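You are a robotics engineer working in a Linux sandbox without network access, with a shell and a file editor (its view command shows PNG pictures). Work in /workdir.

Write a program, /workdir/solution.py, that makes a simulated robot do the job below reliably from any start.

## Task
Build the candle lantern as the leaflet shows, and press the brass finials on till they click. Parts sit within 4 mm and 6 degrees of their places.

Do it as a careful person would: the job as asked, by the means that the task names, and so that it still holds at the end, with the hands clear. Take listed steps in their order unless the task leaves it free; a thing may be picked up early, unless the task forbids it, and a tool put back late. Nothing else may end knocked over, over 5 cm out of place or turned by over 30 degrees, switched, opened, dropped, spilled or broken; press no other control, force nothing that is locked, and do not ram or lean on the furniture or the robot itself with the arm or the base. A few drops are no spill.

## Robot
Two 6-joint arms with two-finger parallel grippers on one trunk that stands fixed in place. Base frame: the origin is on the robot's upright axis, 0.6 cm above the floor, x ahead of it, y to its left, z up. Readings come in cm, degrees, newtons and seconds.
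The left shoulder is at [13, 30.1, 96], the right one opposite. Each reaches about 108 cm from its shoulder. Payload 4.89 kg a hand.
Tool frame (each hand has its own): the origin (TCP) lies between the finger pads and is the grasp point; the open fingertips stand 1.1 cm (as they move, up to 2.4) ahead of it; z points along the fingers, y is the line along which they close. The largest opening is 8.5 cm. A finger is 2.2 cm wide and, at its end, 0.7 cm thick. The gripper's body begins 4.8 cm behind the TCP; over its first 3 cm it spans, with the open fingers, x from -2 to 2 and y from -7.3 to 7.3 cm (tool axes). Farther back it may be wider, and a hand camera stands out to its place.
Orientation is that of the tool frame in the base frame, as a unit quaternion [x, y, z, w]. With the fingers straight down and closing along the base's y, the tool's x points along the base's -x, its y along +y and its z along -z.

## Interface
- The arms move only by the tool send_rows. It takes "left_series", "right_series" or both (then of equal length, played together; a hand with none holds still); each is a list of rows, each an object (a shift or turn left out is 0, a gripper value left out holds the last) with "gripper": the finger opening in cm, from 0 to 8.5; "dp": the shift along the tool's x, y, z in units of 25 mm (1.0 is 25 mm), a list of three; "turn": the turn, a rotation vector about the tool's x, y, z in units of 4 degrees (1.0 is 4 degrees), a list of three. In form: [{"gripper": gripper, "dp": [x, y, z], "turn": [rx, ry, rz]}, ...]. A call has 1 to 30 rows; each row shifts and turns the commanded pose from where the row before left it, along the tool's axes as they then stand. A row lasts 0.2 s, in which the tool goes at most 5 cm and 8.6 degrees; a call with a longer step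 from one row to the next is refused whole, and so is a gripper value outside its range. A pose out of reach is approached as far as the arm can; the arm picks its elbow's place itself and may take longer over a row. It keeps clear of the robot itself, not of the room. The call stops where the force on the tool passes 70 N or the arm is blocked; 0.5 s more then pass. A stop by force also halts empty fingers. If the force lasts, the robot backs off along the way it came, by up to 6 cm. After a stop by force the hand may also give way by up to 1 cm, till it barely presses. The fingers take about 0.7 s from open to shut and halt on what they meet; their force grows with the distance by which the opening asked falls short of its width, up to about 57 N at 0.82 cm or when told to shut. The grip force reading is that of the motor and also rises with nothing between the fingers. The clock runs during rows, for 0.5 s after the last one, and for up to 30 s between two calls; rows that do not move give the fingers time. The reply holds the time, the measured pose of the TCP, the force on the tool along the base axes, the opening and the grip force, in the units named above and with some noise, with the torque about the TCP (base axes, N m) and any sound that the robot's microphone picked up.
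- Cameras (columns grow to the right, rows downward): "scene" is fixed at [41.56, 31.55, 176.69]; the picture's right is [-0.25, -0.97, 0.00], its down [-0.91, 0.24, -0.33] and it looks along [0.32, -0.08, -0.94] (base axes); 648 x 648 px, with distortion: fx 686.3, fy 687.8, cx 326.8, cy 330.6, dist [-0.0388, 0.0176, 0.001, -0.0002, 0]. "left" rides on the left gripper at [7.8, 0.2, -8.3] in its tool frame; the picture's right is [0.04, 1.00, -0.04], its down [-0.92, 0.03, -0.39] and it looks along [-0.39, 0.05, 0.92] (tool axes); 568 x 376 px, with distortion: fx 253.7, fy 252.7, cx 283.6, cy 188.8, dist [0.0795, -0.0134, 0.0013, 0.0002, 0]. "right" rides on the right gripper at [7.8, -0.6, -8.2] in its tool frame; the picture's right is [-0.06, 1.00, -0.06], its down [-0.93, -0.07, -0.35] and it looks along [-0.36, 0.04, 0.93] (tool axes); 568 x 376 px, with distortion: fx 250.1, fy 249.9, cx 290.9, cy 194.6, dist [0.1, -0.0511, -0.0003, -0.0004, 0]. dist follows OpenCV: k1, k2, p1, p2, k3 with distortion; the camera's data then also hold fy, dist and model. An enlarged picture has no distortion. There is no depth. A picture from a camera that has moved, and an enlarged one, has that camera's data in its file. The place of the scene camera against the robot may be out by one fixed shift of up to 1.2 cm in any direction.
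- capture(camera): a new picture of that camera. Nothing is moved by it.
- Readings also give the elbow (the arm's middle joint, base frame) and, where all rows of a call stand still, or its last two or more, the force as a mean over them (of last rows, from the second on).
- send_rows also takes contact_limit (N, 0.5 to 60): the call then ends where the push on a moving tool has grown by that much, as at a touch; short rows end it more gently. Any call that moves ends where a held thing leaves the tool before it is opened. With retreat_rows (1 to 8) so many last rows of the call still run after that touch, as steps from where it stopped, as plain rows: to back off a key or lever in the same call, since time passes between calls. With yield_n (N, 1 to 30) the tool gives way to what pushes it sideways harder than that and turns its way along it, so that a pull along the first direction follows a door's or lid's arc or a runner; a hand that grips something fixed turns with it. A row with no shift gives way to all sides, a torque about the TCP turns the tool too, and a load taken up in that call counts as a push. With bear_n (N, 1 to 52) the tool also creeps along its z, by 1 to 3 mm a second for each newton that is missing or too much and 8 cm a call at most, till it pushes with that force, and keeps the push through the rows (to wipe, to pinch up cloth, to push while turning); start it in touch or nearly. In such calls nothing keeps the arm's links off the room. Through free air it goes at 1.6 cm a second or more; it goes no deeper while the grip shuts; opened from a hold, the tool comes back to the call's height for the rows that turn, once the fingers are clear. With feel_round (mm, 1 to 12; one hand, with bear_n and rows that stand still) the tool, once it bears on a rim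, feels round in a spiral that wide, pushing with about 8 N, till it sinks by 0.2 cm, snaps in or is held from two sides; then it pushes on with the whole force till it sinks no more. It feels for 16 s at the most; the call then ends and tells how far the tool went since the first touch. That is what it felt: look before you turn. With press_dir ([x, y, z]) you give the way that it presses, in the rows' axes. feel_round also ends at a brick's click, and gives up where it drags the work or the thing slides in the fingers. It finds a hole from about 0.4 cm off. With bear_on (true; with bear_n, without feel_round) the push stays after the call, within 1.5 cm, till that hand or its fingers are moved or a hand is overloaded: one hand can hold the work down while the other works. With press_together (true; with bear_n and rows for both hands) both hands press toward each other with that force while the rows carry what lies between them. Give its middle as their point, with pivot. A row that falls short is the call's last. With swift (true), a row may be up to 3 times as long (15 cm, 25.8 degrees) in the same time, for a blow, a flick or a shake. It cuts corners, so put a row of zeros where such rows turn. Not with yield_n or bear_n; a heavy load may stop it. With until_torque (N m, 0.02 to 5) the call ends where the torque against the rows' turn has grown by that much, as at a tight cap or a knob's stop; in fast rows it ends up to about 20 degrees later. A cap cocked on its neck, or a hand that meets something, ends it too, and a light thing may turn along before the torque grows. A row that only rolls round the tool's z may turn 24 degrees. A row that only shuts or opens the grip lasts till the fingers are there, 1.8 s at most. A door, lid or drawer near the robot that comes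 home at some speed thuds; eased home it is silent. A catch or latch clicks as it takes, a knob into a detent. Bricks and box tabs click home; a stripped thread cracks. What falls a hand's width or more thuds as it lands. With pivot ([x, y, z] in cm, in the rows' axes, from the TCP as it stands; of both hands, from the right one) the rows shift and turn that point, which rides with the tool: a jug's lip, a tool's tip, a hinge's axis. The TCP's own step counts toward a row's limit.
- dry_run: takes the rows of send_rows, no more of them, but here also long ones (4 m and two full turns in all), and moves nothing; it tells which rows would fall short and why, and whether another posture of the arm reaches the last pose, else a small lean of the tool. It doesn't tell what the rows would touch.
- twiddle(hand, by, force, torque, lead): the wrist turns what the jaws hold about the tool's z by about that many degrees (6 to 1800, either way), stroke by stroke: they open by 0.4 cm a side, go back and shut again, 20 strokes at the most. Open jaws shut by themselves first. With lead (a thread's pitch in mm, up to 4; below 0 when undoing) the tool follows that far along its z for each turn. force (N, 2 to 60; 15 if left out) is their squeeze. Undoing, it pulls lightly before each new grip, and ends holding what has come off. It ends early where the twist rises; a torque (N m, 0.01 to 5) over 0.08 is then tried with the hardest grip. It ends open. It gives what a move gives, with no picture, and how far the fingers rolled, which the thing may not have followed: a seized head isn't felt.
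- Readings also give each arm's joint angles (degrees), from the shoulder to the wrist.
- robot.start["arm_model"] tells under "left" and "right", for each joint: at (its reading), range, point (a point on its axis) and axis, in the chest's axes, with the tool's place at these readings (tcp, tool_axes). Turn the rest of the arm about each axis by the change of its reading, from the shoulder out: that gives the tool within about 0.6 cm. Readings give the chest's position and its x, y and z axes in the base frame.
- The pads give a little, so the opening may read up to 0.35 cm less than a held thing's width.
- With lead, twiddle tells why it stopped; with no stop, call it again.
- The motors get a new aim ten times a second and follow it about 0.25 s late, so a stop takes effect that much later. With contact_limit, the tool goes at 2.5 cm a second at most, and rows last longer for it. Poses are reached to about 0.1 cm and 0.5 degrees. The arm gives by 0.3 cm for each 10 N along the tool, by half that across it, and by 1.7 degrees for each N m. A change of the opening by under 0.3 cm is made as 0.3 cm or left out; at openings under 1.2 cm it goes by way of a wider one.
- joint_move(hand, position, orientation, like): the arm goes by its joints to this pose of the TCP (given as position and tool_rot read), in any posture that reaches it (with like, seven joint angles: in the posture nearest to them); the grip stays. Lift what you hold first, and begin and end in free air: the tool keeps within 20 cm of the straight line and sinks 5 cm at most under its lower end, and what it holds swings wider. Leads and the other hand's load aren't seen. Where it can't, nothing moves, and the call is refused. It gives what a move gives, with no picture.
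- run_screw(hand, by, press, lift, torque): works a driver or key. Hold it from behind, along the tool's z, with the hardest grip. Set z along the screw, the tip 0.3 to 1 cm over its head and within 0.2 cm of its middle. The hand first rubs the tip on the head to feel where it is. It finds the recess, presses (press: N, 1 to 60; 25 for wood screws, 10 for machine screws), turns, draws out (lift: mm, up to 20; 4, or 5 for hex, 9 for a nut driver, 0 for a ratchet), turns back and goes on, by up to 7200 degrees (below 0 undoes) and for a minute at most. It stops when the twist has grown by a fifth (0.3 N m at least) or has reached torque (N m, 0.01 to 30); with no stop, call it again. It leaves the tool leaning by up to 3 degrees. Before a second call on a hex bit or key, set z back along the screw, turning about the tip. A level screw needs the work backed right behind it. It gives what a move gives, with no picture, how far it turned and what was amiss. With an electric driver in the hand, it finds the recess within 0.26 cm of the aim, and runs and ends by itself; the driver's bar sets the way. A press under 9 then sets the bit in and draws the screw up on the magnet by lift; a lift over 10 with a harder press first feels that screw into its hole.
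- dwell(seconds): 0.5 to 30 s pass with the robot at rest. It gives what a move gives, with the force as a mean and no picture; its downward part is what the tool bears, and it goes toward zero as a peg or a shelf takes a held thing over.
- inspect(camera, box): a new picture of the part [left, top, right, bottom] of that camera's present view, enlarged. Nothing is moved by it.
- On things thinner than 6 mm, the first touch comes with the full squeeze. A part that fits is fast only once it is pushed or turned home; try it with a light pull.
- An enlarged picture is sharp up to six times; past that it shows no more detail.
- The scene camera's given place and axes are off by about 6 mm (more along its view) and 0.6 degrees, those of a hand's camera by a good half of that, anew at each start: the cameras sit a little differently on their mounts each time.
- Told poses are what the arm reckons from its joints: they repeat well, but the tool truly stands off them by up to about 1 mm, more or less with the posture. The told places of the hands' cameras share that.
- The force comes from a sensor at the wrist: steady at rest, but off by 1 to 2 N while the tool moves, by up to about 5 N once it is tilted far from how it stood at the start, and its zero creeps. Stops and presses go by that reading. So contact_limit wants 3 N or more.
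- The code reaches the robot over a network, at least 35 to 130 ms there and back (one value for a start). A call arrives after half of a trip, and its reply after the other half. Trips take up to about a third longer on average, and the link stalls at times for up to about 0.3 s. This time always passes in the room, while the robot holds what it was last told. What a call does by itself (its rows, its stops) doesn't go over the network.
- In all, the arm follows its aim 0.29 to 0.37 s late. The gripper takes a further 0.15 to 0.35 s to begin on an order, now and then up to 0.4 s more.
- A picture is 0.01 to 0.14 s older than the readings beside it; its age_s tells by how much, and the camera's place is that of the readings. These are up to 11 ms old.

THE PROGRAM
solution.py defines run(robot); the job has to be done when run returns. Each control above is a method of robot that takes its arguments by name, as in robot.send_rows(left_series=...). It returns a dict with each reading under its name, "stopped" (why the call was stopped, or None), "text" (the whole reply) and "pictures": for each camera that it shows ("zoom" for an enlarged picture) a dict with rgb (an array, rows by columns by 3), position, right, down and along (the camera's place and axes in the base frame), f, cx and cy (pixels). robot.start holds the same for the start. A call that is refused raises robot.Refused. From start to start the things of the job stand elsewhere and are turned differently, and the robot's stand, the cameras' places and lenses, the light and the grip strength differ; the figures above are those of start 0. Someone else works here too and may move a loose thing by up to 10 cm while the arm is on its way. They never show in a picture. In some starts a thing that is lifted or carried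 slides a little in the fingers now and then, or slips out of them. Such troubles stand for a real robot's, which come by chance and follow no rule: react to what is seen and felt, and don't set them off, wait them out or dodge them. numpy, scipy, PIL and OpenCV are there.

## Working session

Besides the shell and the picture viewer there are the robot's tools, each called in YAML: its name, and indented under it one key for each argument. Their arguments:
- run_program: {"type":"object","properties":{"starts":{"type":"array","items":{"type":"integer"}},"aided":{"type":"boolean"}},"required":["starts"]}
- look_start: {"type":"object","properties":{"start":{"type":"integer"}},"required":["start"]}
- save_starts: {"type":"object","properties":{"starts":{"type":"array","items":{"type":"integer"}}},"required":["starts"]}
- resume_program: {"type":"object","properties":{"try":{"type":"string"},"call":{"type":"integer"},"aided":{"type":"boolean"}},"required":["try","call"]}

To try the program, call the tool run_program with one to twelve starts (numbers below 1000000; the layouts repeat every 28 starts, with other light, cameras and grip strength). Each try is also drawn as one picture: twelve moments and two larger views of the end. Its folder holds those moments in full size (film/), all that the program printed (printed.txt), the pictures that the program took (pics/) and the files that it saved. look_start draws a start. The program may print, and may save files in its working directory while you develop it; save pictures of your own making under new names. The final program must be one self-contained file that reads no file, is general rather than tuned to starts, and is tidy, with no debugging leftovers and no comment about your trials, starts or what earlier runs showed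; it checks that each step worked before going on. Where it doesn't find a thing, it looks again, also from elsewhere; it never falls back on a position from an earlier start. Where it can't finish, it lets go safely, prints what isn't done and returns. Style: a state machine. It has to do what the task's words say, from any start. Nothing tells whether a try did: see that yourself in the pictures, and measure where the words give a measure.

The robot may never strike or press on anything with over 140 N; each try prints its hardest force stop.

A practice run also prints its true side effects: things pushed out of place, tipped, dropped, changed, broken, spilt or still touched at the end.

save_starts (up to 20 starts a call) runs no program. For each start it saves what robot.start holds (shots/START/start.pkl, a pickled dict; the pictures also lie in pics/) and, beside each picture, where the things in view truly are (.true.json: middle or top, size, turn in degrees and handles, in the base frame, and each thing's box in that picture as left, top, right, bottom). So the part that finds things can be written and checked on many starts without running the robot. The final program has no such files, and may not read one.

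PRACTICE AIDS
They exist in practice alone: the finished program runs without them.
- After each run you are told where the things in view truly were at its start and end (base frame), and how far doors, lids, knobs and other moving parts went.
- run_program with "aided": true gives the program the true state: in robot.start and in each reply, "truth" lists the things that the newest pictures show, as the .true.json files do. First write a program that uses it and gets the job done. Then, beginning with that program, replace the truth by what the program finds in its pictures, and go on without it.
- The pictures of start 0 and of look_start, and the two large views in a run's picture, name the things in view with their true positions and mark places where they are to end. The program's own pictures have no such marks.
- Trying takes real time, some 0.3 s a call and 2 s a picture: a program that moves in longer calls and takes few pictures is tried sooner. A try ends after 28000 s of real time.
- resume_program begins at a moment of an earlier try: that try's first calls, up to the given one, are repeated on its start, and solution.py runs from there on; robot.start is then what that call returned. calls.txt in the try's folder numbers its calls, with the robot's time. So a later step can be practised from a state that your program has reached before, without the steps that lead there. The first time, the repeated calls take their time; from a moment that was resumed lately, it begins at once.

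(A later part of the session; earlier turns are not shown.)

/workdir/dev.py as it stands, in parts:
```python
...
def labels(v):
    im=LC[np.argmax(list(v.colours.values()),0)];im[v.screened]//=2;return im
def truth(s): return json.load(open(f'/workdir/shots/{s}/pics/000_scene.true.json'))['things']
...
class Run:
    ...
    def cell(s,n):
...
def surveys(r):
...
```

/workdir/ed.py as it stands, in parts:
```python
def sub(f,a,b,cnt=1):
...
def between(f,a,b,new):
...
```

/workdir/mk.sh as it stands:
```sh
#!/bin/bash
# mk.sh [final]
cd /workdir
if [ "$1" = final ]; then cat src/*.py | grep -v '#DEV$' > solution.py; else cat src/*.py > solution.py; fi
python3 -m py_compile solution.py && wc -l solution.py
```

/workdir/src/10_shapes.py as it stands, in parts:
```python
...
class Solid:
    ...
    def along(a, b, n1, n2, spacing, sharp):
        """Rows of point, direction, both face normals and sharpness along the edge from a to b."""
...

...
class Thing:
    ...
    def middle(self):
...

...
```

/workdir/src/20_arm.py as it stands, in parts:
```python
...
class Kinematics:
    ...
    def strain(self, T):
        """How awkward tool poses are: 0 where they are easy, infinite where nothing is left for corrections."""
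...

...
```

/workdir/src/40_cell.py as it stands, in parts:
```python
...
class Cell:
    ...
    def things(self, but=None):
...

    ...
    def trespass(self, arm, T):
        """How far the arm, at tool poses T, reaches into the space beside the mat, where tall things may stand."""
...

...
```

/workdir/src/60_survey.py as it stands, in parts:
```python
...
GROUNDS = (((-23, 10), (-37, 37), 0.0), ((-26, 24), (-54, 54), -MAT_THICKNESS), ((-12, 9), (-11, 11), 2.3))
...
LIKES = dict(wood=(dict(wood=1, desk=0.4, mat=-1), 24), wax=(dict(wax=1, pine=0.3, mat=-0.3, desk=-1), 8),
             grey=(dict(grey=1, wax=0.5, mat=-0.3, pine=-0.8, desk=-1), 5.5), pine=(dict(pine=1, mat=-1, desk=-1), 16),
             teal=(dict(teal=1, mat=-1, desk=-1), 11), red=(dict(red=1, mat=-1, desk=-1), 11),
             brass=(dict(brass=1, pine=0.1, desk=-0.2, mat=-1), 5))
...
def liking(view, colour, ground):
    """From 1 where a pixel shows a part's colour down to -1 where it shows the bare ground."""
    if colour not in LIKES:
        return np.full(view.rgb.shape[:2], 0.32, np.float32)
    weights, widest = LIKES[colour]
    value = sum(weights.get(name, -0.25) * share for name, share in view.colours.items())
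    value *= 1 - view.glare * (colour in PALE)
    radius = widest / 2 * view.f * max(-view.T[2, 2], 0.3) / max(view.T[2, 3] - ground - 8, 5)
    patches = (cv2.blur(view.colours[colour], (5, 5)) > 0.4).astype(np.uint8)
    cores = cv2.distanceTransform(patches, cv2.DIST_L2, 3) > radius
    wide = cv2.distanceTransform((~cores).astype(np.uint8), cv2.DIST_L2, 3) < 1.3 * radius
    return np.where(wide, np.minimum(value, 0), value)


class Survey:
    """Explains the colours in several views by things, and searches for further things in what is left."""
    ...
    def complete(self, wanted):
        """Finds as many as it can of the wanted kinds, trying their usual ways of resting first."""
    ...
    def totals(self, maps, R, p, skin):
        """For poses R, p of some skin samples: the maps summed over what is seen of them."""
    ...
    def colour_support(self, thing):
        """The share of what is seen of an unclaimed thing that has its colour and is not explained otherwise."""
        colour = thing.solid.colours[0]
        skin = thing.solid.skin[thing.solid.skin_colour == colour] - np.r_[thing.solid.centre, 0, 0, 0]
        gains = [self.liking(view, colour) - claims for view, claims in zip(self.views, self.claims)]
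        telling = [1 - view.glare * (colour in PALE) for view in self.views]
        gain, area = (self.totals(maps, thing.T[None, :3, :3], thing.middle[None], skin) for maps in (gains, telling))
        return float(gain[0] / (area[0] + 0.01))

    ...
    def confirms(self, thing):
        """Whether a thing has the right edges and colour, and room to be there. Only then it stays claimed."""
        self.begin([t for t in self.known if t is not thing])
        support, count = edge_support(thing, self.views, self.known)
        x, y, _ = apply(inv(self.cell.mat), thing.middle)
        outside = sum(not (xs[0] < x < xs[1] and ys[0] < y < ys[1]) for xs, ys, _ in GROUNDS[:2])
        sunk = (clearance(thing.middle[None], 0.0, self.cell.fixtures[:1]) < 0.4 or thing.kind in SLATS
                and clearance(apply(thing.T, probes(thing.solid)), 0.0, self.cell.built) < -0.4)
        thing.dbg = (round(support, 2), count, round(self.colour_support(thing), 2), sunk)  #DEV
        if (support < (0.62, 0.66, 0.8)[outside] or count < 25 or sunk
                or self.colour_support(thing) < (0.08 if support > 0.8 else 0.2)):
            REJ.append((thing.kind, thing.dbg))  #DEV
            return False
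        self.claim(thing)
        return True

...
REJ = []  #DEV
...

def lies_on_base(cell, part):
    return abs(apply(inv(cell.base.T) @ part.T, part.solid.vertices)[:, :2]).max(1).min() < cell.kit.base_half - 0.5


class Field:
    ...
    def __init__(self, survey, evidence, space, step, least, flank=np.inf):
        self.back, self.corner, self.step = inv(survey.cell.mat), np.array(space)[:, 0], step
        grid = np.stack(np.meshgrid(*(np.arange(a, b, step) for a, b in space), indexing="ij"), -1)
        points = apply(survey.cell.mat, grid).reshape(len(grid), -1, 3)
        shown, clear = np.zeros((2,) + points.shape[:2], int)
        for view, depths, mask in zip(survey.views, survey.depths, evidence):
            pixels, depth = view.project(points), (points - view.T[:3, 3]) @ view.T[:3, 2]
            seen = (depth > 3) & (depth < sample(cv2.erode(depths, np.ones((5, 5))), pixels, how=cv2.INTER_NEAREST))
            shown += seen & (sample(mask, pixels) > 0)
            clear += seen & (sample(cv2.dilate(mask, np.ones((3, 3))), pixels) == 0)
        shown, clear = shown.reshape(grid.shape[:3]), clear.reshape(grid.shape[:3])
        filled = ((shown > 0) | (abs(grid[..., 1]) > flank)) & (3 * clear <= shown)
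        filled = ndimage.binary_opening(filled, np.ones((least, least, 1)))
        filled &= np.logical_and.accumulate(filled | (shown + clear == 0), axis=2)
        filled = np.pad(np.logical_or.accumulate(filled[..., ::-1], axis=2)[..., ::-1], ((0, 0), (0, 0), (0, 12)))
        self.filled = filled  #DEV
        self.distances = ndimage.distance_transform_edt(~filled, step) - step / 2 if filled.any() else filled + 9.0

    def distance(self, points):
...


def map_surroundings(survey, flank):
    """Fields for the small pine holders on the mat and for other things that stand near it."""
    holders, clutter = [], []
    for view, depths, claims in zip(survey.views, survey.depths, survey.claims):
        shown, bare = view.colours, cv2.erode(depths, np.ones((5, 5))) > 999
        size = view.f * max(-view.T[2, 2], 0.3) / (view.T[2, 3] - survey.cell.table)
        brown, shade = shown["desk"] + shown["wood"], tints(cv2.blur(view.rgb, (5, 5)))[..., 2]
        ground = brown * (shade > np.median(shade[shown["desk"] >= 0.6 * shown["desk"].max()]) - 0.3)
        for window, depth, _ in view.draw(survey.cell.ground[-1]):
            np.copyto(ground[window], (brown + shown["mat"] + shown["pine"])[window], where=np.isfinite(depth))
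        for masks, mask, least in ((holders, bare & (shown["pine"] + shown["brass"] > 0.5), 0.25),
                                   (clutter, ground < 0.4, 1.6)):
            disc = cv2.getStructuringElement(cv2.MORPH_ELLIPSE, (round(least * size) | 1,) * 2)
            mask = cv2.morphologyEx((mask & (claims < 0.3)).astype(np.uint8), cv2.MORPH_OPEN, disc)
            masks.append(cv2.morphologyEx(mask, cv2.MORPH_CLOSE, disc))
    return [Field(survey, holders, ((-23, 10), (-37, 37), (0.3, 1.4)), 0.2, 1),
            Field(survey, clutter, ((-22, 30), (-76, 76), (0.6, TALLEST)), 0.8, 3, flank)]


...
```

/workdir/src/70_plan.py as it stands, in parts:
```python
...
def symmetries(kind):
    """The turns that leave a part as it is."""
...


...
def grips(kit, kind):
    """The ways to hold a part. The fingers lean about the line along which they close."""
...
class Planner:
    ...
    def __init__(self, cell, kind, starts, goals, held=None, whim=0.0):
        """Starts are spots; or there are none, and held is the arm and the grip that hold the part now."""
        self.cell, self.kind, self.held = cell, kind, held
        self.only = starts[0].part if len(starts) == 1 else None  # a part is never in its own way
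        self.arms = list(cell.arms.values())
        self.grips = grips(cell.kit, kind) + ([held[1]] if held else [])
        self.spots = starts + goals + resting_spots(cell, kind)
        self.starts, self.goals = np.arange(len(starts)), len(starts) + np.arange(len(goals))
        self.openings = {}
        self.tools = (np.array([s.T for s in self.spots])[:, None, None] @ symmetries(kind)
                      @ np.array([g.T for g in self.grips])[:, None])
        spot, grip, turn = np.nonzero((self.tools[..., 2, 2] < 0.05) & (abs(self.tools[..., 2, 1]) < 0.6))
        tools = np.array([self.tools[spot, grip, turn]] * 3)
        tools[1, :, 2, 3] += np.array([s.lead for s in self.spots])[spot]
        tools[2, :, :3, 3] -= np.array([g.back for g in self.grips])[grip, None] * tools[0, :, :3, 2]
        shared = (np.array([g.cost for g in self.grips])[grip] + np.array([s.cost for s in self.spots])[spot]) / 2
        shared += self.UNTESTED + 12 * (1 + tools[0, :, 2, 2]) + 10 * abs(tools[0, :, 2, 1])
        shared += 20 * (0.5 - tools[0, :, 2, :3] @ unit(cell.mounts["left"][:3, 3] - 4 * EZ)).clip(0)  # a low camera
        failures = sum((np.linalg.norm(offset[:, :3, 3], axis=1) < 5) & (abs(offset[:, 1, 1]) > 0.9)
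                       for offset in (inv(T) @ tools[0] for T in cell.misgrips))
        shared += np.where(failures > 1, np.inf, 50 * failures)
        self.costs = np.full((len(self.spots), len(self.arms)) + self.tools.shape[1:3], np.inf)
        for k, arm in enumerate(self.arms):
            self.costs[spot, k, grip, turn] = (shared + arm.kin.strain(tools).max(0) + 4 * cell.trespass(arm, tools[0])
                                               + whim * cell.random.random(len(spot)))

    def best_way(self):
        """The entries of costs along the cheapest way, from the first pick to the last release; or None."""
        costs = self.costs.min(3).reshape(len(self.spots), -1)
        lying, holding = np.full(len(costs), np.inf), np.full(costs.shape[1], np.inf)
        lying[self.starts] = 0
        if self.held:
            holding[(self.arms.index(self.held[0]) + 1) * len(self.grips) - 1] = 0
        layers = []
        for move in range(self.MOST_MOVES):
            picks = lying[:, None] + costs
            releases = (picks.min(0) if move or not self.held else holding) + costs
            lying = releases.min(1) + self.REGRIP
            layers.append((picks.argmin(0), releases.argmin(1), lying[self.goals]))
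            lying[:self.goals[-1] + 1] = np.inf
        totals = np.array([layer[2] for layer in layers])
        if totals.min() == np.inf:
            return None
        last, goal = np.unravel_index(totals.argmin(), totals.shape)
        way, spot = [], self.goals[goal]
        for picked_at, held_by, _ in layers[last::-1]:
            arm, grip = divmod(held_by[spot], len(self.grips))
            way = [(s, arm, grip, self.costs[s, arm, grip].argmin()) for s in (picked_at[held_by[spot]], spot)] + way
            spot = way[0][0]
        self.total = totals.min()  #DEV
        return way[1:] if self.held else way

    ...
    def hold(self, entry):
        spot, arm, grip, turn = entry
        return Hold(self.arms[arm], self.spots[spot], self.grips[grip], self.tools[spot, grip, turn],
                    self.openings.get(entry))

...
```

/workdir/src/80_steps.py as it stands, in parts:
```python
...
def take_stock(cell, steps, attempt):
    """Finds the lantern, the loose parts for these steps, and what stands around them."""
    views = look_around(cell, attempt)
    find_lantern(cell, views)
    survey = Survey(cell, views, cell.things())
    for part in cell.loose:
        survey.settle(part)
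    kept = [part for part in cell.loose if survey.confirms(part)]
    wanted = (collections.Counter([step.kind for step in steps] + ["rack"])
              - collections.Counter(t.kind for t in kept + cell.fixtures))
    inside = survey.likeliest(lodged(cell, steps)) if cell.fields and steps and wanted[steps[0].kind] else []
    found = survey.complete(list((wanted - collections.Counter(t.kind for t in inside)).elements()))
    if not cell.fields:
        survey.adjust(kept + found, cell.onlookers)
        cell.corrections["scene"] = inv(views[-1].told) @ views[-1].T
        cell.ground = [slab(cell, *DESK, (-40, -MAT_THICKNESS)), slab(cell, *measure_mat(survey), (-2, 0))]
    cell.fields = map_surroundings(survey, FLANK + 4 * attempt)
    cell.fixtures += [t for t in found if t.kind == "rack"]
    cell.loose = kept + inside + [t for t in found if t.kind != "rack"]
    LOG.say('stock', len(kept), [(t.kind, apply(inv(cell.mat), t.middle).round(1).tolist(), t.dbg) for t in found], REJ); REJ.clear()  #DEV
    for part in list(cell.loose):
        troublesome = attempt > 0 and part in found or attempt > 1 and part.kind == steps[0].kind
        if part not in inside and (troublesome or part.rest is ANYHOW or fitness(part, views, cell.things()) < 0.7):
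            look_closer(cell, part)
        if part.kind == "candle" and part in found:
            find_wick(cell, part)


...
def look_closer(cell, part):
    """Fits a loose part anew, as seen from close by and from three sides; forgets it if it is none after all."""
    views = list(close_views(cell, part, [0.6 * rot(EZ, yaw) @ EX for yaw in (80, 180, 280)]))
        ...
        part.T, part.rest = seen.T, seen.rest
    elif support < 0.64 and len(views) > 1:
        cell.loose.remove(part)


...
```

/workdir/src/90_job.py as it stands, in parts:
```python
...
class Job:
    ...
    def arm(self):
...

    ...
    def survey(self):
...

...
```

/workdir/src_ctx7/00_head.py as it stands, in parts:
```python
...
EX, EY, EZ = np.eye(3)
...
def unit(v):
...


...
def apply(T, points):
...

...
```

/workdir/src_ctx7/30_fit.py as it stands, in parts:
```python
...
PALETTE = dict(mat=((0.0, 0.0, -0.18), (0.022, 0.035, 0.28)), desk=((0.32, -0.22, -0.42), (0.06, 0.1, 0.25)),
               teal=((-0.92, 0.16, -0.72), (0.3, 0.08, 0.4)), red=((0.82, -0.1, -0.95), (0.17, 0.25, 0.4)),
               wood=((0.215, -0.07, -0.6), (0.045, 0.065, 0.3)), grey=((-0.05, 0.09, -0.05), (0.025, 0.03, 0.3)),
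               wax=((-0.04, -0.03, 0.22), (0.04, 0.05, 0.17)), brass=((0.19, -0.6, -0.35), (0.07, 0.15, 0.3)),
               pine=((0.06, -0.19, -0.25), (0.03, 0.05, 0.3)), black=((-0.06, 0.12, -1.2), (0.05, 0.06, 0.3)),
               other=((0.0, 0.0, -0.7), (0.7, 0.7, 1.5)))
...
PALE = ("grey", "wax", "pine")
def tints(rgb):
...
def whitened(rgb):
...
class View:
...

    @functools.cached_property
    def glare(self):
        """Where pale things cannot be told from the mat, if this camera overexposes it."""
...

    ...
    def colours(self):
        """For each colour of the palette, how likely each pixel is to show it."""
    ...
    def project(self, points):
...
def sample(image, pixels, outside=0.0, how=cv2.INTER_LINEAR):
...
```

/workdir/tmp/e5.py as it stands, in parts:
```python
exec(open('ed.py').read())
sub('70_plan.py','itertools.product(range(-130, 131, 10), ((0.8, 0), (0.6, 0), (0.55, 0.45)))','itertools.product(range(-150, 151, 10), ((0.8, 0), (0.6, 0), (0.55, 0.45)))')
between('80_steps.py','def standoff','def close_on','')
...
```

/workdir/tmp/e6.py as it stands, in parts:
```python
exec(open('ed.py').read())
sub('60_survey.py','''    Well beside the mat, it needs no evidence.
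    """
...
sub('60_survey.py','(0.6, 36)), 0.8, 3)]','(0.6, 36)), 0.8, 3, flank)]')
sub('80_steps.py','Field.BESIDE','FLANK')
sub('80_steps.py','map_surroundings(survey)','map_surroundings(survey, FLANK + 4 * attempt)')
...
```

```bash
cd /workdir && cat > tmp/e.py <<'E'
exec(open('ed.py').read())
sub('60_survey.py', '''        x, y, _ = apply(inv(self.cell.mat), thing.middle)
        outside = sum(not (xs[0] < x < xs[1] and ys[0] < y < ys[1]) for xs, ys, _ in GROUNDS[:2])
''', '')
sub('60_survey.py', 'support < (0.62, 0.66, 0.8)[outside] or', 'support < least_support(self.cell, thing) or')
sub('60_survey.py', '''def lies_on_base(cell, part):''', '''def least_support(cell, thing):
    """How well a thing's edges have to show: the farther from the mat it is, the likelier it is something else."""
    x, y, _ = apply(inv(cell.mat), thing.middle)
    return (0.9, 0.72, 0.62)[sum(xs[0] < x < xs[1] and ys[0] < y < ys[1] for xs, ys, _ in GROUNDS[:2])]


def lies_on_base(cell, part):''')
sub('80_steps.py','elif support < 0.64 and len(views) > 1:','elif support < least_support(cell, part) - 0.07 and len(views) > 1:')
sub('80_steps.py','''    wanted = (collections.Counter([step.kind for step in steps] + ["rack"])
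''','''    spare = steps[:1] if attempt > 3 else []  # in case something else has been taken for the next part
    wanted = (collections.Counter([step.kind for step in steps + spare] + ["rack"])
''')
E
python3 tmp/e.py && ./mk.sh && cat > tmp/first.py <<'E'
from dev import *
# first survey of runs, again
WANT=['top','candle','rack']+['post','teal','red','finial']*4
for name in sys.argv[1:]:
    r=Run(name);b,c,views=next(surveys(r));t0=time.time()
    s=Survey(c,views,c.things());f=s.complete(WANT)
    print(name,len(f),round(time.time()-t0),list((collections.Counter(WANT)-collections.Counter(t.kind for t in f)).elements()),[(t.kind,apply(inv(c.mat),t.middle).round().tolist(),t.dbg) for t in f if t.dbg[0]<.72 or t.dbg[2]<.3],dict(collections.Counter(r[0] for r in REJ)),flush=True);REJ.clear()
E
(./py tmp/first.py 031_start126 031_start114 031_start65 031_start85 025_start41 025_start28 025_start35 > tmp/o1.txt 2>&1 & ./py tmp/first.py 030_start56 030_start58 030_start63 030_start97 025_start44 025_start32 025_start36 023_start31 > tmp/o2.txt 2>&1; wait); cat tmp/o1.txt tmp/o2.txt
```

```text
2696 solution.py
031_start126 19 22 [] [('post', [-2.0, 23.0, 7.0], (0.87, 869, 0.28, False)), ('post', [4.0, 29.0, 6.0], (0.9, 650, 0.21, False))] {}
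031_start114 19 23 [] [] {'rack': 1}
031_start65 19 32 [] [] {'rack': 1}
031_start85 19 37 [] [] {'teal': 6, 'red': 6}
025_start41 19 23 [] [] {'rack': 2}
025_start28 19 26 [] [] {'rack': 1}
025_start35 19 27 [] [] {'rack': 1}
030_start56 19 27 [] [] {'post': 1, 'rack': 2}
030_start58 19 32 [] [('candle', [-4.0, 14.0, 4.0], (0.67, 783, 0.63, False)), ('post', [4.0, 24.0, 8.0], (0.71, 895, 0.55, False)), ('post', [4.0, 30.0, 7.0], (0.65, 804, 0.52, False)), ('finial', [-17.0, 27.0, 1.0], (0.71, 490, 0.54, False)), ('finial', [-8.0, 35.0, 1.0], (0.65, 315, 0.39, False))] {}
030_start63 19 26 [] [] {}
030_start97 19 21 [] [] {}
025_start44 19 29 [] [] {}
025_start32 19 23 [] [] {}
025_start36 19 24 [] [] {'rack': 1}
023_start31 19 34 [] [('rack', [0.0, 26.0, 1.0], (0.65, 645, 0.7, False))] {'candle': 7, 'rack': 1}
```

```bash
cd /workdir && sed -n 1,135p src/30_fit.py; sed -n 1,30p src/00_head.py; cat py; free -m; cat /sys/fs/cgroup/memory.max /sys/fs/cgroup/memory.peak 2>/dev/null
```

```text
# ---------------------------------------------------------------- fitting shapes to pictures

# Mean and spread of log red/green, log blue/green and log brightness, all taken against the mat's.
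PALETTE = dict(mat=((0.0, 0.0, -0.18), (0.022, 0.035, 0.28)), desk=((0.32, -0.22, -0.42), (0.06, 0.1, 0.25)),
               teal=((-0.92, 0.16, -0.72), (0.3, 0.08, 0.4)), red=((0.82, -0.1, -0.95), (0.17, 0.25, 0.4)),
               wood=((0.215, -0.07, -0.6), (0.045, 0.065, 0.3)), grey=((-0.05, 0.09, -0.05), (0.025, 0.03, 0.3)),
               wax=((-0.04, -0.03, 0.22), (0.04, 0.05, 0.17)), brass=((0.19, -0.6, -0.35), (0.07, 0.15, 0.3)),
               pine=((0.06, -0.19, -0.25), (0.03, 0.05, 0.3)), black=((-0.06, 0.12, -1.2), (0.05, 0.06, 0.3)),
               other=((0.0, 0.0, -0.7), (0.7, 0.7, 1.5)))
COLOURS = list(PALETTE)
PALE = ("grey", "wax", "pine")


def tints(rgb):
    log = np.log(np.asarray(rgb, np.float32) + 6)
    return np.stack([log[..., 0] - log[..., 1], log[..., 2] - log[..., 1], log.mean(-1)], -1)


def whitened(rgb):
    return (rgb.max(-1) > 251) & (rgb.min(-1) > 200)


class View:
    """An enlarged picture with the pose of its camera (x right, y down, z along the view)."""

    def __init__(self, picture, camera, correction, mat_tint=None):
        self.rgb, self.camera = np.ascontiguousarray(picture["rgb"], np.uint8), camera
        self.f, self.centre = picture["f"], np.array([picture["cx"], picture["cy"]])
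        self.told = camera_pose(picture)
        self.T = self.told @ correction
        self.mat_tint = mat_tint
        self.screens = []

    def glare(self):
        """Where pale things cannot be told from the mat, if this camera overexposes it."""
        return np.float32(whitened(self.rgb) & (self.mat_tint is not None and self.mat_tint[2] > 5.47))

    def colours(self):
        """For each colour of the palette, how likely each pixel is to show it."""
        smooth = cv2.GaussianBlur(self.rgb.astype(np.float32), (0, 0), 0.7)
        tint = tints(smooth) - self.mat_tint
        mat = (abs(tint) < (0.015, 0.02, 0.45)).all(-1)
        if mat.mean() > 0.04 and not self.glare.any():
            tint[..., 2] -= np.percentile(tint[mat, 2], 60)
        grain = (2.0 / (smooth[..., 1] + 6)) ** 2
        odds = np.array([-0.5 * sum((tint[..., k] - mean[k]) ** 2 / (spread[k] ** 2 + grain)
                                    + np.log(spread[k] ** 2 + grain) for k in range(3))
                         for mean, spread in PALETTE.values()], np.float32)
        odds[COLOURS.index("mat")] += 100 * self.glare
        odds = np.exp(0.7 * (odds - odds.max(0)))
        return dict(zip(COLOURS, odds / odds.sum(0)))

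    def slopes(self):
        """Colour gradients along the columns and rows, relative to the local brightness."""
        smooth = cv2.GaussianBlur(self.rgb.astype(np.float32), (0, 0), 0.9)
        level = cv2.GaussianBlur(smooth.mean(2), (0, 0), 5)[..., None] + 25
        return [cv2.Scharr(smooth, cv2.CV_32F, a, 1 - a) / (32 * level) for a in (1, 0)]

    def project(self, points):
        p = (points - self.T[:3, 3]) @ self.T[:3, :3]
        return p[..., :2] / np.maximum(p[..., 2:], 0.1) * self.f + self.centre

    def shows(self, pixels, border=3):
        return ((pixels > border) & (pixels < np.array(self.rgb.shape[1::-1]) - 1 - border)).all(-1)

    def hidden(self, points, things, own=None):
        """Which points lie behind the robot or one of the things."""
        eye, hidden = self.T[:3, 3], np.zeros(len(points), bool)
        rays = unit(points - eye)
        for thing in list(things) + self.screens:
            to = thing.middle - eye
            rows = ~hidden & (to @ to - (rays @ to) ** 2 < (thing.solid.radius + 0.5) ** 2)
            if rows.any():
                back = inv(thing.T)
                hidden[rows] = thing.solid.hides(apply(back, points[rows]), apply(back, eye),
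                                                 -0.012 if thing is own else thing.fuzz - 0.012)
        return hidden

    def draw(self, thing):
        """Yields, for each piece of a thing, its window in the picture, its depth there and its colour."""
        back, size = inv(thing.T) @ self.T, self.rgb.shape[1::-1]
        for k, corners in enumerate(thing.solid.corners):
            pixels = self.project(apply(thing.T, corners))
            (left, top), (right, bottom) = np.clip([pixels.min(0), pixels.max(0) + 2], 0, size).astype(int)
            if left < right and top < bottom:
                v, u = np.mgrid[top:bottom, left:right]
                rays = np.dstack([u - self.centre[0], v - self.centre[1], np.full(u.shape, self.f)]) / self.f
                enter, leave = thing.solid.crossing(k, back[:3, 3], rays @ back[:3, :3].T)
                yield np.s_[top:bottom, left:right], np.where(enter < leave, enter, np.inf), thing.solid.colours[k]

    def screened(self):
        """The pixels that may show the robot."""
        mask = np.zeros(self.rgb.shape[:2], np.uint8)
        for thing in self.screens:
            for corners in thing.solid.corners:
                pixels = self.project(apply(thing.T, corners)).clip(-1e4, 1e4)
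                if ((apply(thing.T, corners) - self.T[:3, 3]) @ self.T[:3, 2]).max() > 1:
                    cv2.fillConvexPoly(mask, cv2.convexHull(pixels.astype(np.int32)), 1)
        return cv2.dilate(mask, np.ones((11, 11))) > 0


def camera_pose(picture):
    u, _, vt = np.linalg.svd(np.column_stack([picture["right"], picture["down"], picture["along"]]))
    return pose(picture["position"], u @ vt)


def sample(image, pixels, outside=0.0, how=cv2.INTER_LINEAR):
    pixels = pixels.astype(np.float32)
    return cv2.remap(image, pixels[..., 0], pixels[..., 1], how, borderValue=(outside,) * 4)


class Play:
    """The freedom of things or views that move as one: shifts and turns of so much in a given frame."""

    def __init__(self, members, shift, turn, frame=None):
        self.members = members
        self.sigma = np.r_[np.broadcast_to(shift, 3), np.radians(np.broadcast_to(turn, 3))]
        self.pivots = [np.eye(4) if frame is None else inv(m.T) @ frame for m in members]
        self.used = np.zeros(6)

    def slope(self, trace):
        """How each edge sample of a trace moves for one sigma of each freedom."""
        total = np.zeros((len(trace.points), 6))
        for member, pivot in zip(self.members, self.pivots):
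            if member is trace.thing or member is trace.view:
                F = member.T @ pivot
                pull = trace.pull @ F[:3, :3] * (1 if member is trace.thing else -1)
                total += np.hstack([pull, np.cross(apply(inv(F), trace.points), pull)])
        return total * self.sigma

"""Builds the candle lantern of the leaflet: posts, candle, two tiers of slats, top, finials.

Lengths are in cm, angles in degrees, poses are 4 x 4 matrices in the robot's base frame.
"""
import collections
import contextlib
import copy
import enum
import functools
import itertools
import math

import cv2
import numpy as np
from numpy.linalg import inv
from scipy import ndimage
from scipy.spatial import ConvexHull
from scipy.spatial.transform import Rotation

HANDS = ("left", "right")
SLATS = ("teal", "red")
ROUND = ("candle", "finial")
NAMES = dict(base="base", post="post", candle="candle", teal="teal slat", red="red slat", top="top", finial="finial")
MAT_THICKNESS = 1.1
FLANK, TALLEST = 44, 36  # other things may stand from so far to the side of the base on, and be so tall
EX, EY, EZ = np.eye(3)


# ---------------------------------------------------------------- poses

#!/bin/bash
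cd /workdir; PYTHONPATH=/workdir:$PYTHONPATH OMP_NUM_THREADS=1 OPENBLAS_NUM_THREADS=1 exec python3 "$@"
               total        used        free      shared  buff/cache   available
Mem:            3983         346        3038          13         836        3637
Swap:              0           0           0
```

```bash
cd /workdir && grep -n "\.colours\b\|\.slopes\|\.glare\|self.liking\|COLOURS" src/*.py | grep -v "solid.colours" | cut -c1-190; sed -n '/^class Kinematics/,/^class Arm/p' src/20_arm.py; sed -n '/^class Trace/,/^def traces_of/p' src/30_fit.py
```

```text
src/10_shapes.py:13:        self.colours = [colour for _, colour in pieces]
src/10_shapes.py:27:        self.skin_colour = np.repeat(self.colours, [len(s) for s in skin])
src/30_fit.py:11:COLOURS = list(PALETTE)
src/30_fit.py:46:        if mat.mean() > 0.04 and not self.glare.any():
src/30_fit.py:52:        odds[COLOURS.index("mat")] += 100 * self.glare
src/30_fit.py:54:        return dict(zip(COLOURS, odds / odds.sum(0)))
src/30_fit.py:175:            keep = keep[sample(cv2.erode(view.glare, np.ones((5, 5))), view.project(points[keep])[None])[0] < 0.5]
src/30_fit.py:191:        gx, gy = (sum(sample(image, grid + k * along[:, None]) for k in (-2, 0, 2)) / 3 for image in view.slopes)
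src/60_survey.py:35:    value = sum(weights.get(name, -0.25) * share for name, share in view.colours.items())
src/60_survey.py:36:    value *= 1 - view.glare * (colour in PALE)
src/60_survey.py:38:    patches = (cv2.blur(view.colours[colour], (5, 5)) > 0.4).astype(np.uint8)
src/60_survey.py:49:        self.liking = functools.cache(lambda view, colour: liking(view, colour, cell.table))
src/60_survey.py:65:                claims[window][front] = self.liking(view, colour)[window][front].clip(0, 1)
src/60_survey.py:134:        gains = [self.liking(view, colour) - claims for view, claims in zip(self.views, self.claims)]
src/60_survey.py:206:        gains = [self.liking(view, colour) - claims for view, claims in zip(self.views, self.claims)]
src/60_survey.py:207:        telling = [1 - view.glare * (colour in PALE) for view in self.views]
src/60_survey.py:326:        shown, bare = view.colours, cv2.erode(depths, np.ones((5, 5))) > 999
src/60_survey.py:345:    votes = sum(sample((2 * view.colours["mat"] - 1) * (depths > 999), view.project(points))
class Kinematics:
    """Closed-form kinematics of one arm, elbow up, with the link lengths of its arm_model."""

    def __init__(self, model, chest):
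        points = np.array(model["point"]) + chest
        self.origin = points[0]
        self.side = 1.0 if model["axis"][0][2] < 0 else -1.0
        across, fifth = np.array(model["axis"][1]), np.array(model["axis"][5])
        points[6] = points[5] + fifth * ((points[6] - points[5]) @ fifth)
        flat = points - np.outer(points @ across, across)
        self.offset = float((points[6] - points[0]) @ across)
        self.upper, self.fore, self.wrist = (float(np.linalg.norm(flat[b] - flat[a]))
                                             for a, b in ((1, 3), (3, 4), (4, 6)))
        self.tool = float(np.linalg.norm(np.array(model["tcp"]) + chest - points[6]))
        self.limits = np.delete(np.array(model["range"], float), 2, axis=0)

    def solve(self, T, bend):
        """For tool poses T: the joint angles, and the level shift that leaves the elbow bent by so much."""
        (xx, xy, xz), _, (zx, zy, zz), _ = np.moveaxis(T[..., :3, :], (-1, -2), (0, 1))
        wx, wy, wz = np.moveaxis(T[..., :3, 3] - self.tool * T[..., :3, 2] - self.origin, -1, 0)
        phi = np.arctan2(wy, wx) - np.arcsin((self.offset / np.hypot(wx, wy)).clip(-1, 1))
        c, s = np.cos(phi), np.sin(phi)
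        zu, zv, xu, xv = zx * c + zy * s, zy * c - zx * s, xx * c + xy * s, xy * c - xx * s
        pitch = np.arctan2(zu, -zz)
        au, az = np.cos(pitch), np.sin(pitch)
        pu, pz = wx * c + wy * s - self.wrist * au, wz - self.wrist * az
        squares, product = self.upper ** 2 + self.fore ** 2, 2 * self.upper * self.fore
        elbow = np.arccos(((pu * pu + pz * pz - squares) / product).clip(-1, 1))
        lift = np.arctan2(pu, pz) - np.arctan2(self.fore * np.sin(elbow), self.upper + self.fore * np.cos(elbow))
        roll = np.arctan2(az * zv * xu + (au * zz - az * zu) * xv - au * zv * xz, -(au * xu + az * xz))
        q = np.stack([-self.side * phi, lift, elbow, lift + elbow + pitch,
                      np.pi / 2 + self.side * np.arcsin(zv.clip(-1, 1)), self.side * roll], -1)
        excess = pu - np.sqrt((squares + product * math.cos(math.radians(bend)) - pz * pz).clip(0))
        return np.degrees(q), -np.stack([c, s, 0 * c], -1) * excess.clip(0)[..., None]

    def joints(self, T):
        return self.solve(T, 0)[0]

    def allows(self, q, margin=1.5, bend=7.0):
        """Whether joint angles keep off the joints' limits and off the postures in which the arm locks."""
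        inside = ((q > self.limits[:, 0] + margin) & (q < self.limits[:, 1] - margin)).all(-1)
        lift, fore = np.radians(q[..., 1]), np.radians(q[..., 1] + q[..., 2])
        out = self.upper * np.sin(lift) + self.fore * np.sin(fore) + self.wrist * np.cos(np.radians(q[..., 3]) - fore)
        folded = 148 + 12 * np.sin(np.radians(q[..., 5] - 57)) ** 2 - 0.5 * (q[..., 3] - 240).clip(0)  # hand meets arm
        return (inside & (q[..., 2] > bend) & (out > 8 + margin)
                & (q[..., 4] > 14 + margin) & (q[..., 4] < folded - 1 - margin / 2))

    def strain(self, T):
        """How awkward tool poses are: 0 where they are easy, infinite where nothing is left for corrections."""
        q = self.joints(T)
        cost = (0.5 * (34 - q[..., 2]).clip(0) + 0.5 * (abs(q[..., 4] - 90) - 45).clip(0)
                + 0.02 * abs(q[..., 5]) + 0.5 * (q[..., 1] + q[..., 2] - q[..., 3] - 30).clip(0))
        return np.where(self.allows(q, 6, 17), cost, np.inf)

    def nearest(self, T):
        """The pose itself, or the same drawn in toward the shoulder till it is within reach."""
        return shifted(T, self.solve(T, 12)[1])

    def outposts(self, T):
        """For tool poses T: the wrist's middle, and two points of the forearm near it."""
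        q = np.radians(self.joints(T))[..., None]
        out = np.cos(q[..., 0, :]) * EX - self.side * np.sin(q[..., 0, :]) * EY
        upper, fore = (np.sin(a) * out + np.cos(a) * EZ for a in (q[..., 1, :], q[..., 1, :] + q[..., 2, :]))
        return [T[..., :3, 3] - self.tool * T[..., :3, 2]] + [
            self.origin + self.upper * upper + share * self.fore * fore for share in (0.6, 1.0)]

    def frames(self, q):
        """The tool pose, and the points from the shoulder to the wrist's middle, at joint angles q."""
        phi, lift, fore = np.radians([-self.side * q[0], q[1], q[1] + q[2]])
        pitch, swing = math.radians(q[3]) - fore, math.radians(self.side * (q[4] - 90))
        u, v = np.array([math.cos(phi), math.sin(phi), 0]), np.array([-math.sin(phi), math.cos(phi), 0])
        elbow = self.origin + self.upper * (math.sin(lift) * u + math.cos(lift) * EZ)
        knuckle = elbow + self.fore * (math.sin(fore) * u + math.cos(fore) * EZ)
        a = math.cos(pitch) * u + math.sin(pitch) * EZ
        aside = self.offset * v
        middle = knuckle + aside + self.wrist * a
        z = math.cos(swing) * (math.sin(pitch) * u - math.cos(pitch) * EZ) + math.sin(swing) * v
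        x = rot(-z, self.side * q[5]) @ -a
        T = pose(middle + self.tool * z, np.column_stack([x, np.cross(z, x), z]))
        return T, np.array([self.origin + aside, elbow + aside, elbow, knuckle, knuckle + aside, middle])


class Arm:
class Trace:
    """The visible edges of a thing in one view, and the picture's edges that lie near them."""

    STEPS = 30

    def __init__(self, thing, view, scenery, reach, most=300):
        self.thing, self.view = thing, view
        rows = thing.solid.edges
        rays = unit(apply(inv(thing.T), view.T[:3, 3]) - rows[:, :3])
        one, two = (rays * rows[:, 6:9]).sum(1), (rays * rows[:, 9:12]).sum(1)
        crease = (rows[:, 12] > 0) & (np.minimum(one, two) > 0.12)
        rows = rows[((one * two < 0) | crease) & (abs((rays * rows[:, 3:6]).sum(1)) < 0.985)]
        rows = rows[np.linspace(0, len(rows) - 1, min(len(rows), 2 * most)).astype(int)]
        points = apply(thing.T, rows[:, :3])
        keep = np.flatnonzero(view.shows(view.project(points), 4))
        keep = keep[~view.hidden(points[keep], [thing] + [t for t in scenery if t is not thing], thing)]
        if thing.solid.colours[0] in PALE and len(keep) and view.glare.any():
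            keep = keep[sample(cv2.erode(view.glare, np.ones((5, 5))), view.project(points[keep])[None])[0] < 0.5]
        keep = keep[np.linspace(0, len(keep) - 1, min(len(keep), most)).astype(int)]
        self.points = points[keep]
        if len(keep):
            self.search(rows[keep, 3:6] @ thing.T[:3, :3].T, reach)

    def search(self, directions, reach):
        view = self.view
        pixels = view.project(self.points)
        along = unit(view.project(self.points + 0.01 * directions) - pixels)
        across = along[:, ::-1] * (1, -1)
        self.pixel = (self.points - view.T[:3, 3]) @ view.T[:3, 2] / view.f
        self.pull = np.column_stack([across, -(across * (pixels - view.centre)).sum(1) / view.f]) @ view.T[:3, :3].T
        self.reach = max(reach, 4 * float(self.pixel.mean()))
        self.offsets = np.linspace(-self.reach, self.reach, 2 * self.STEPS + 1)
        grid = pixels[:, None] + (self.offsets / self.pixel[:, None])[..., None] * across[:, None]
        gx, gy = (sum(sample(image, grid + k * along[:, None]) for k in (-2, 0, 2)) / 3 for image in view.slopes)
        profile = (np.linalg.norm(gx * across[:, None, :1] + gy * across[:, None, 1:], axis=2)
                   - 0.7 * np.linalg.norm(gx * along[:, None, :1] + gy * along[:, None, 1:], axis=2))
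        before, here, after = profile[:, :-2], profile[:, 1:-1], profile[:, 2:]
        window = 2 * round(3.5 * self.pixel.mean() / self.reach * self.STEPS) + 1
        echo = 0.25 * ndimage.maximum_filter1d(here, window, axis=1)
        peaks = np.where((here >= before) & (here > after) & (here > np.maximum(echo, 0.006)), here, 0)
        nudge = (before - after) / np.minimum(2 * (before - 2 * here + after), -1e-9)
        best = np.argsort(-peaks, axis=1)[:, :5]
        self.found = self.offsets[best + 1] + np.take_along_axis(nudge, best, 1).clip(-1, 1) * self.reach / self.STEPS
        strength = np.take_along_axis(peaks, best, 1)
        self.strength = strength / (strength + 0.04)

    def match(self, moved, width):
        """For each sample, moved by so much, the likeliest edge's offset and how well it fits."""
        width = np.maximum(width, 0.9 * self.pixel)[:, None]
        score = self.strength * np.exp(-0.5 * ((self.found - moved[:, None]) / width) ** 2)
        best = score.argmax(1)[:, None]
        return np.take_along_axis(self.found, best, 1)[:, 0], np.take_along_axis(score, best, 1)[:, 0]

    def score(self, moved, width):
        """The summed fit of the samples for each column of offsets."""
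        width = max(width, float(self.pixel.mean()))
        table = (self.strength[:, None] * np.exp(-0.5 * ((self.found[:, None] - self.offsets[:, None]) / width) ** 2)).max(2)
        table[:, [0, -1]] = 0
        index = np.rint(moved / self.reach * self.STEPS + self.STEPS).clip(0, 2 * self.STEPS).astype(int)
        return np.take_along_axis(table, index, 1).sum(0)


def traces_of(pairs, scenery, reach):
```

```bash
cd /workdir && cat > tmp/e.py <<'E'
exec(open('ed.py').read())
sub('30_fit.py', 'return np.float32(whitened(self.rgb) & (', 'return np.uint8(whitened(self.rgb) & (')
sub('30_fit.py', '"""For each colour of the palette, how likely each pixel is to show it."""', '"""For each colour of the palette, how likely each pixel is to show it, in percent."""')
between('30_fit.py', '''        odds = np.array([-0.5 * sum(''', '''    @functools.cached_property
    def slopes''', '''        odds = np.zeros((len(PALETTE),) + grain.shape, np.float32)
        for layer, (name, (means, spreads)) in zip(odds, PALETTE.items()):
            layer += 70 * self.glare * (name == "mat")
            for k, (mean, spread) in enumerate(zip(means, spreads)):
                layer -= 0.35 * ((tint[..., k] - mean) ** 2 / (spread ** 2 + grain) + np.log(spread ** 2 + grain))
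        odds -= odds.max(0)
        total = np.exp(odds, out=odds).sum(0)
        return {name: np.uint8(100 * layer / total + 0.5) for name, layer in zip(PALETTE, odds)}

    def share(self, *colours):
        """How likely each pixel is to show one of these colours."""
        return np.float32(sum(self.colours[colour] for colour in colours)) / 100

''')
sub('30_fit.py', 'COLOURS = list(PALETTE)\n', '')
sub('30_fit.py', '''relative to the local brightness."""''', '''in ten thousandths of the local brightness."""''')
sub('30_fit.py', 'return [cv2.Scharr(smooth, cv2.CV_32F, a, 1 - a) / (32 * level) for a in (1, 0)]', 'return [np.int16(cv2.Scharr(smooth, cv2.CV_32F, a, 1 - a) * (1e4 / 32 / level)) for a in (1, 0)]')
sub('30_fit.py', 'gx, gy = (sum(sample(image, grid + k * along[:, None]) for k in (-2, 0, 2)) / 3 for image in view.slopes)', 'gx, gy = (sum(sample(image, grid + k * along[:, None]) / np.float32(3e4) for k in (-2, 0, 2))\n                  for image in view.slopes)')
between('60_survey.py', '''    """From 1 where a pixel shows''', '''    radius = widest''', '''    """From 100 where a pixel shows a part's colour down to -100 where it shows the bare ground."""
    if colour not in LIKES:
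        return np.full(view.rgb.shape[:2], 32, np.int8)
    weights, widest = LIKES[colour]
    value = sum(100 * weights.get(name, -0.25) * view.share(name) for name in PALETTE)
    value *= 1 - view.glare * (colour in PALE)
''')
sub('60_survey.py', 'cv2.blur(view.colours[colour], (5, 5))', 'cv2.blur(view.share(colour), (5, 5))')
sub('60_survey.py', 'return np.where(wide, np.minimum(value, 0), value)', 'return np.int8(np.where(wide, np.minimum(value, 0), value))')
sub('60_survey.py', 'self.liking(view, colour)[window][front].clip(0, 1)\n', '''self.liking(view, colour)[window][front].clip(0) / 100

    def gains(self, colour):
        """For each view, how much better than by the known things its pixels are explained by this colour."""
        return [self.liking(view, colour) / np.float32(100) - claims for view, claims in zip(self.views, self.claims)]
''')
sub('60_survey.py', '''        gains = [self.liking(view, colour) - claims for view, claims in zip(self.views, self.claims)]
        for (view''', '''        gains = self.gains(colour)
        for (view''')
between('60_survey.py', '''        gains = [self.liking(view, colour) - claims for view''', '''        return float(gain[0]''', '''        telling = [np.float32(1 - view.glare * (colour in PALE)) for view in self.views]
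        gain, area = (self.totals(maps, thing.T[None, :3, :3], thing.middle[None], skin)
                      for maps in (self.gains(colour), telling))
''')
sub('60_survey.py', '''        shown, bare = view.colours, cv2.erode(depths, np.ones((5, 5))) > 999
''', '''        bare = cv2.erode(depths, np.ones((5, 5))) > 999
''')
sub('60_survey.py', '''        brown, shade = shown["desk"] + shown["wood"], tints(cv2.blur(view.rgb, (5, 5)))[..., 2]
        ground = brown * (shade > np.median(shade[shown["desk"] >= 0.6 * shown["desk"].max()]) - 0.3)
''', '''        desk, shade = view.share("desk"), tints(cv2.blur(view.rgb, (5, 5)))[..., 2]
        ground = view.share("desk", "wood") * (shade > np.median(shade[desk >= 0.6 * desk.max()]) - 0.3)
''')
sub('60_survey.py', '(brown + shown["mat"] + shown["pine"])[window]', 'view.share("desk", "wood", "mat", "pine")[window]')
sub('60_survey.py', '(shown["pine"] + shown["brass"] > 0.5)', '(view.share("pine", "brass") > 0.5)')
sub('60_survey.py', 'view.colours["mat"]', 'view.share("mat")')
between('60_survey.py', '''        grid = np.stack(np.meshgrid(*(np.arange(a, b, step) for a, b in space)''', '''        filled = ndimage.binary_opening(filled''', '''        xs, ys, zs = (np.arange(a, b, step) for a, b in space)
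        floor = apply(survey.cell.mat, np.stack(np.meshgrid(xs, ys, [0], indexing="ij"), -1)[:, :, 0])
        shown, clear = np.zeros((2, len(xs), len(ys), len(zs)), np.uint8)
        for view, depths, mask in zip(survey.views, survey.depths, evidence):
            nearest, wider = cv2.erode(depths, np.ones((5, 5))), cv2.dilate(mask, np.ones((3, 3)))
            for k, points in enumerate(floor + z * EZ for z in zs):
                pixels, depth = view.project(points), (points - view.T[:3, 3]) @ view.T[:3, 2]
                seen = (depth > 3) & (depth < sample(nearest, pixels, how=cv2.INTER_NEAREST))
                shown[..., k] += seen & (sample(mask, pixels) > 0)
                clear[..., k] += seen & (sample(wider, pixels) == 0)
        filled = ((shown > 0) | (abs(ys[:, None]) > flank)) & (3 * clear <= shown)
''')
between('70_plan.py', '''        self.openings = {}
        self.tools =''', '''    def best_way''', '''        self.openings = {}
        self.tools = symmetries(kind) @ np.array([grip.T for grip in self.grips])[:, None]
        self.costs = np.array([self.reach_costs(spot) for spot in self.spots])
        self.costs += whim * cell.random.random(self.costs.shape)

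    def reach_costs(self, spot):
        """The first costs for a spot, by arm, grip and symmetry."""
        cell, tools = self.cell, spot.T @ self.tools
        grip, turn = np.nonzero((tools[..., 2, 2] < 0.05) & (abs(tools[..., 2, 1]) < 0.6))
        T, (back, cost) = tools[grip, turn], np.array([(g.back, g.cost) for g in self.grips])[grip].T
        passed = np.array([T] * 3)
        passed[1, :, 2, 3] += spot.lead
        passed[2, :, :3, 3] -= back[:, None] * T[:, :3, 2]
        cost = (cost + spot.cost) / 2 + self.UNTESTED + 12 * (1 + T[:, 2, 2]) + 10 * abs(T[:, 2, 1])
        cost += 20 * (0.5 - T[:, 2, :3] @ unit(cell.mounts["left"][:3, 3] - 4 * EZ)).clip(0)  # a low camera
        failures = sum((np.linalg.norm(offset[:, :3, 3], axis=1) < 5) & (abs(offset[:, 1, 1]) > 0.9)
                       for offset in (inv(failed) @ T for failed in cell.misgrips))
        cost += np.where(failures > 1, np.inf, 50 * failures)
        costs = np.full((len(self.arms),) + tools.shape[:2], np.inf)
        costs[:, grip, turn] = [cost + arm.kin.strain(passed).max(0) + 4 * cell.trespass(arm, T) for arm in self.arms]
        return costs

''')
sub('70_plan.py', 'self.grips[grip], self.tools[spot, grip, turn],\n', 'self.grips[grip], self.spots[spot].T @ self.tools[grip, turn],\n')
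E
python3 tmp/e.py && ./mk.sh && grep -n "COLOURS\|def set_base" -A0 src/*.py; sed -n '/^def set_base/,/^def /p' src/50_setup.py; sed -i 's/^r=Run(.030_start56.);b,c,views=next(surveys(r));del r;import gc;gc.collect()/import gc,ctypes;r=Run("030_start56");g=surveys(r);b,c,views=next(g);g.close();r.L.clear();r.V.clear();del r,g;gc.collect();ctypes.CDLL("libc.so.6").malloc_trim(0)/' tmp/mem.py; ./py tmp/mem.py; python3 -c "import numpy;print(numpy.__version__)"
```

```text
2711 solution.py
src/50_setup.py:66:def set_base(cell, base):
def set_base(cell, base):
    """Takes the base as standing level there, and the mat's frame from it."""
    base.T = pose(base.T[:3, 3], rot(EZ, heading(base.T[:3, 0])))
    cell.built = [base]
    cell.mat = shifted(base.T, -cell.kit.base_height * EZ)
    cell.ground = [slab(cell, *DESK, (-40, 0))]


def first_sight(cell):
import VmHWM   86 VmRSS   86 RssAnon   40
loaded VmHWM  195 VmRSS  120 RssAnon   71
survey VmHWM  233 VmRSS  233 RssAnon  181
complete VmHWM  283 VmRSS  283 RssAnon  230
adjust VmHWM  287 VmRSS  287 RssAnon  234
mat VmHWM  287 VmRSS  287 RssAnon  234
fields VmHWM  365 VmRSS  319 RssAnon  265
freed VmHWM  319 VmRSS  318 RssAnon  264
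19 [-21.    9.5 -34.   34. ] [np.int64(2549), np.int64(55189)] 40.56456971168518
post(101, 4, 4, 4)0.3 VmHWM  318 VmRSS  318 RssAnon  264
candle(43, 24, 4, 4)0.3 VmHWM  318 VmRSS  318 RssAnon  264
teal(233, 4, 4, 4)0.4 VmHWM  318 VmRSS  318 RssAnon  264
finial(114, 24, 4, 4)0.5 VmHWM  318 VmRSS  318 RssAnon  264
2.3.5
```

```bash
cd /workdir && cat > tmp/e.py <<'E'
exec(open('ed.py').read())
between('60_survey.py', '''        filled = np.pad(np.logical_or.accumulate''', '''    def distance(self, points):''', '''        filled = np.logical_or.accumulate(filled[..., ::-1], axis=2)[..., ::-1]
        self.filled = filled  #DEV
        level = np.dstack([cv2.distanceTransform(np.uint8(~filled[..., k]), cv2.DIST_L2, 0) for k in range(len(zs))])
        cells = np.dstack([np.hypot(level, np.arange(len(zs)) - k).min(2) for k in range(len(zs) + 12)])
        self.distances = np.float32(step * (cells.clip(0, 50) - 0.5))

''')
E
python3 tmp/e.py && ./mk.sh && ./py tmp/mem.py && sed -i "s/im=LC\[np.argmax(list(v.colours.values()),0)\]/im=LC[np.argmax(list(v.colours.values()),0)]/" dev.py && (./py tmp/first.py 031_start126 031_start85 025_start41 > tmp/o1.txt 2>&1 & ./py tmp/plan.py r28 r35 1 > tmp/o2.txt 2>&1; wait); cat tmp/o1.txt tmp/o2.txt
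```

```text
2713 solution.py
import VmHWM   86 VmRSS   86 RssAnon   40
loaded VmHWM  195 VmRSS  120 RssAnon   71
survey VmHWM  222 VmRSS  222 RssAnon  170
complete VmHWM  281 VmRSS  281 RssAnon  228
adjust VmHWM  284 VmRSS  284 RssAnon  230
mat VmHWM  284 VmRSS  284 RssAnon  230
fields VmHWM  359 VmRSS  269 RssAnon  215
freed VmHWM  269 VmRSS  268 RssAnon  213
19 [-21.    9.5 -34.   34. ] [np.int64(2549), np.int64(55189)] 41.658955097198486
post(101, 4, 4, 4)0.3 VmHWM  268 VmRSS  268 RssAnon  213
candle(43, 24, 4, 4)0.3 VmHWM  268 VmRSS  268 RssAnon  213
teal(233, 4, 4, 4)0.4 VmHWM  268 VmRSS  268 RssAnon  213
finial(114, 24, 4, 4)0.5 VmHWM  268 VmRSS  268 RssAnon  213
031_start126 19 23 [] [('post', [4.0, 29.0, 6.0], (0.89, 676, 0.22, False))] {}
031_start85 19 38 [] [] {'teal': 6, 'red': 6}
025_start41 18 26 ['rack'] [] {'rack': 8}
r28 23 4 t:L36>36@-13 L0>0 f:L20>20@-11 L20>70 | 0lt 0lt 0lt 0lt 0lt 0lt 0lr
r35 19 3 f:L19>0@-12 R20>70 | 0rf 0lt 0lt 0lt 0lt 0lt 0lr
1 62 7 ASIDE-finialL17>0 t:L33>60@-13 L72>18 t:R31>60@-13 L72>18 t:(aside-red)L30>30@1 L31>60@-13 L72>18 t:(aside-red)L18>15@1 (aside-red)L14>15@-11 R36>60@-13 L72>18 r:L30>60@-13 L54>36 r:L30>60@-13 L54>36 r:L30>60@-13 L54>36 r:L37>60@-13 L54>36 | 16rt 3lf 1rt 0lt 0lt 0lt 0lt
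```

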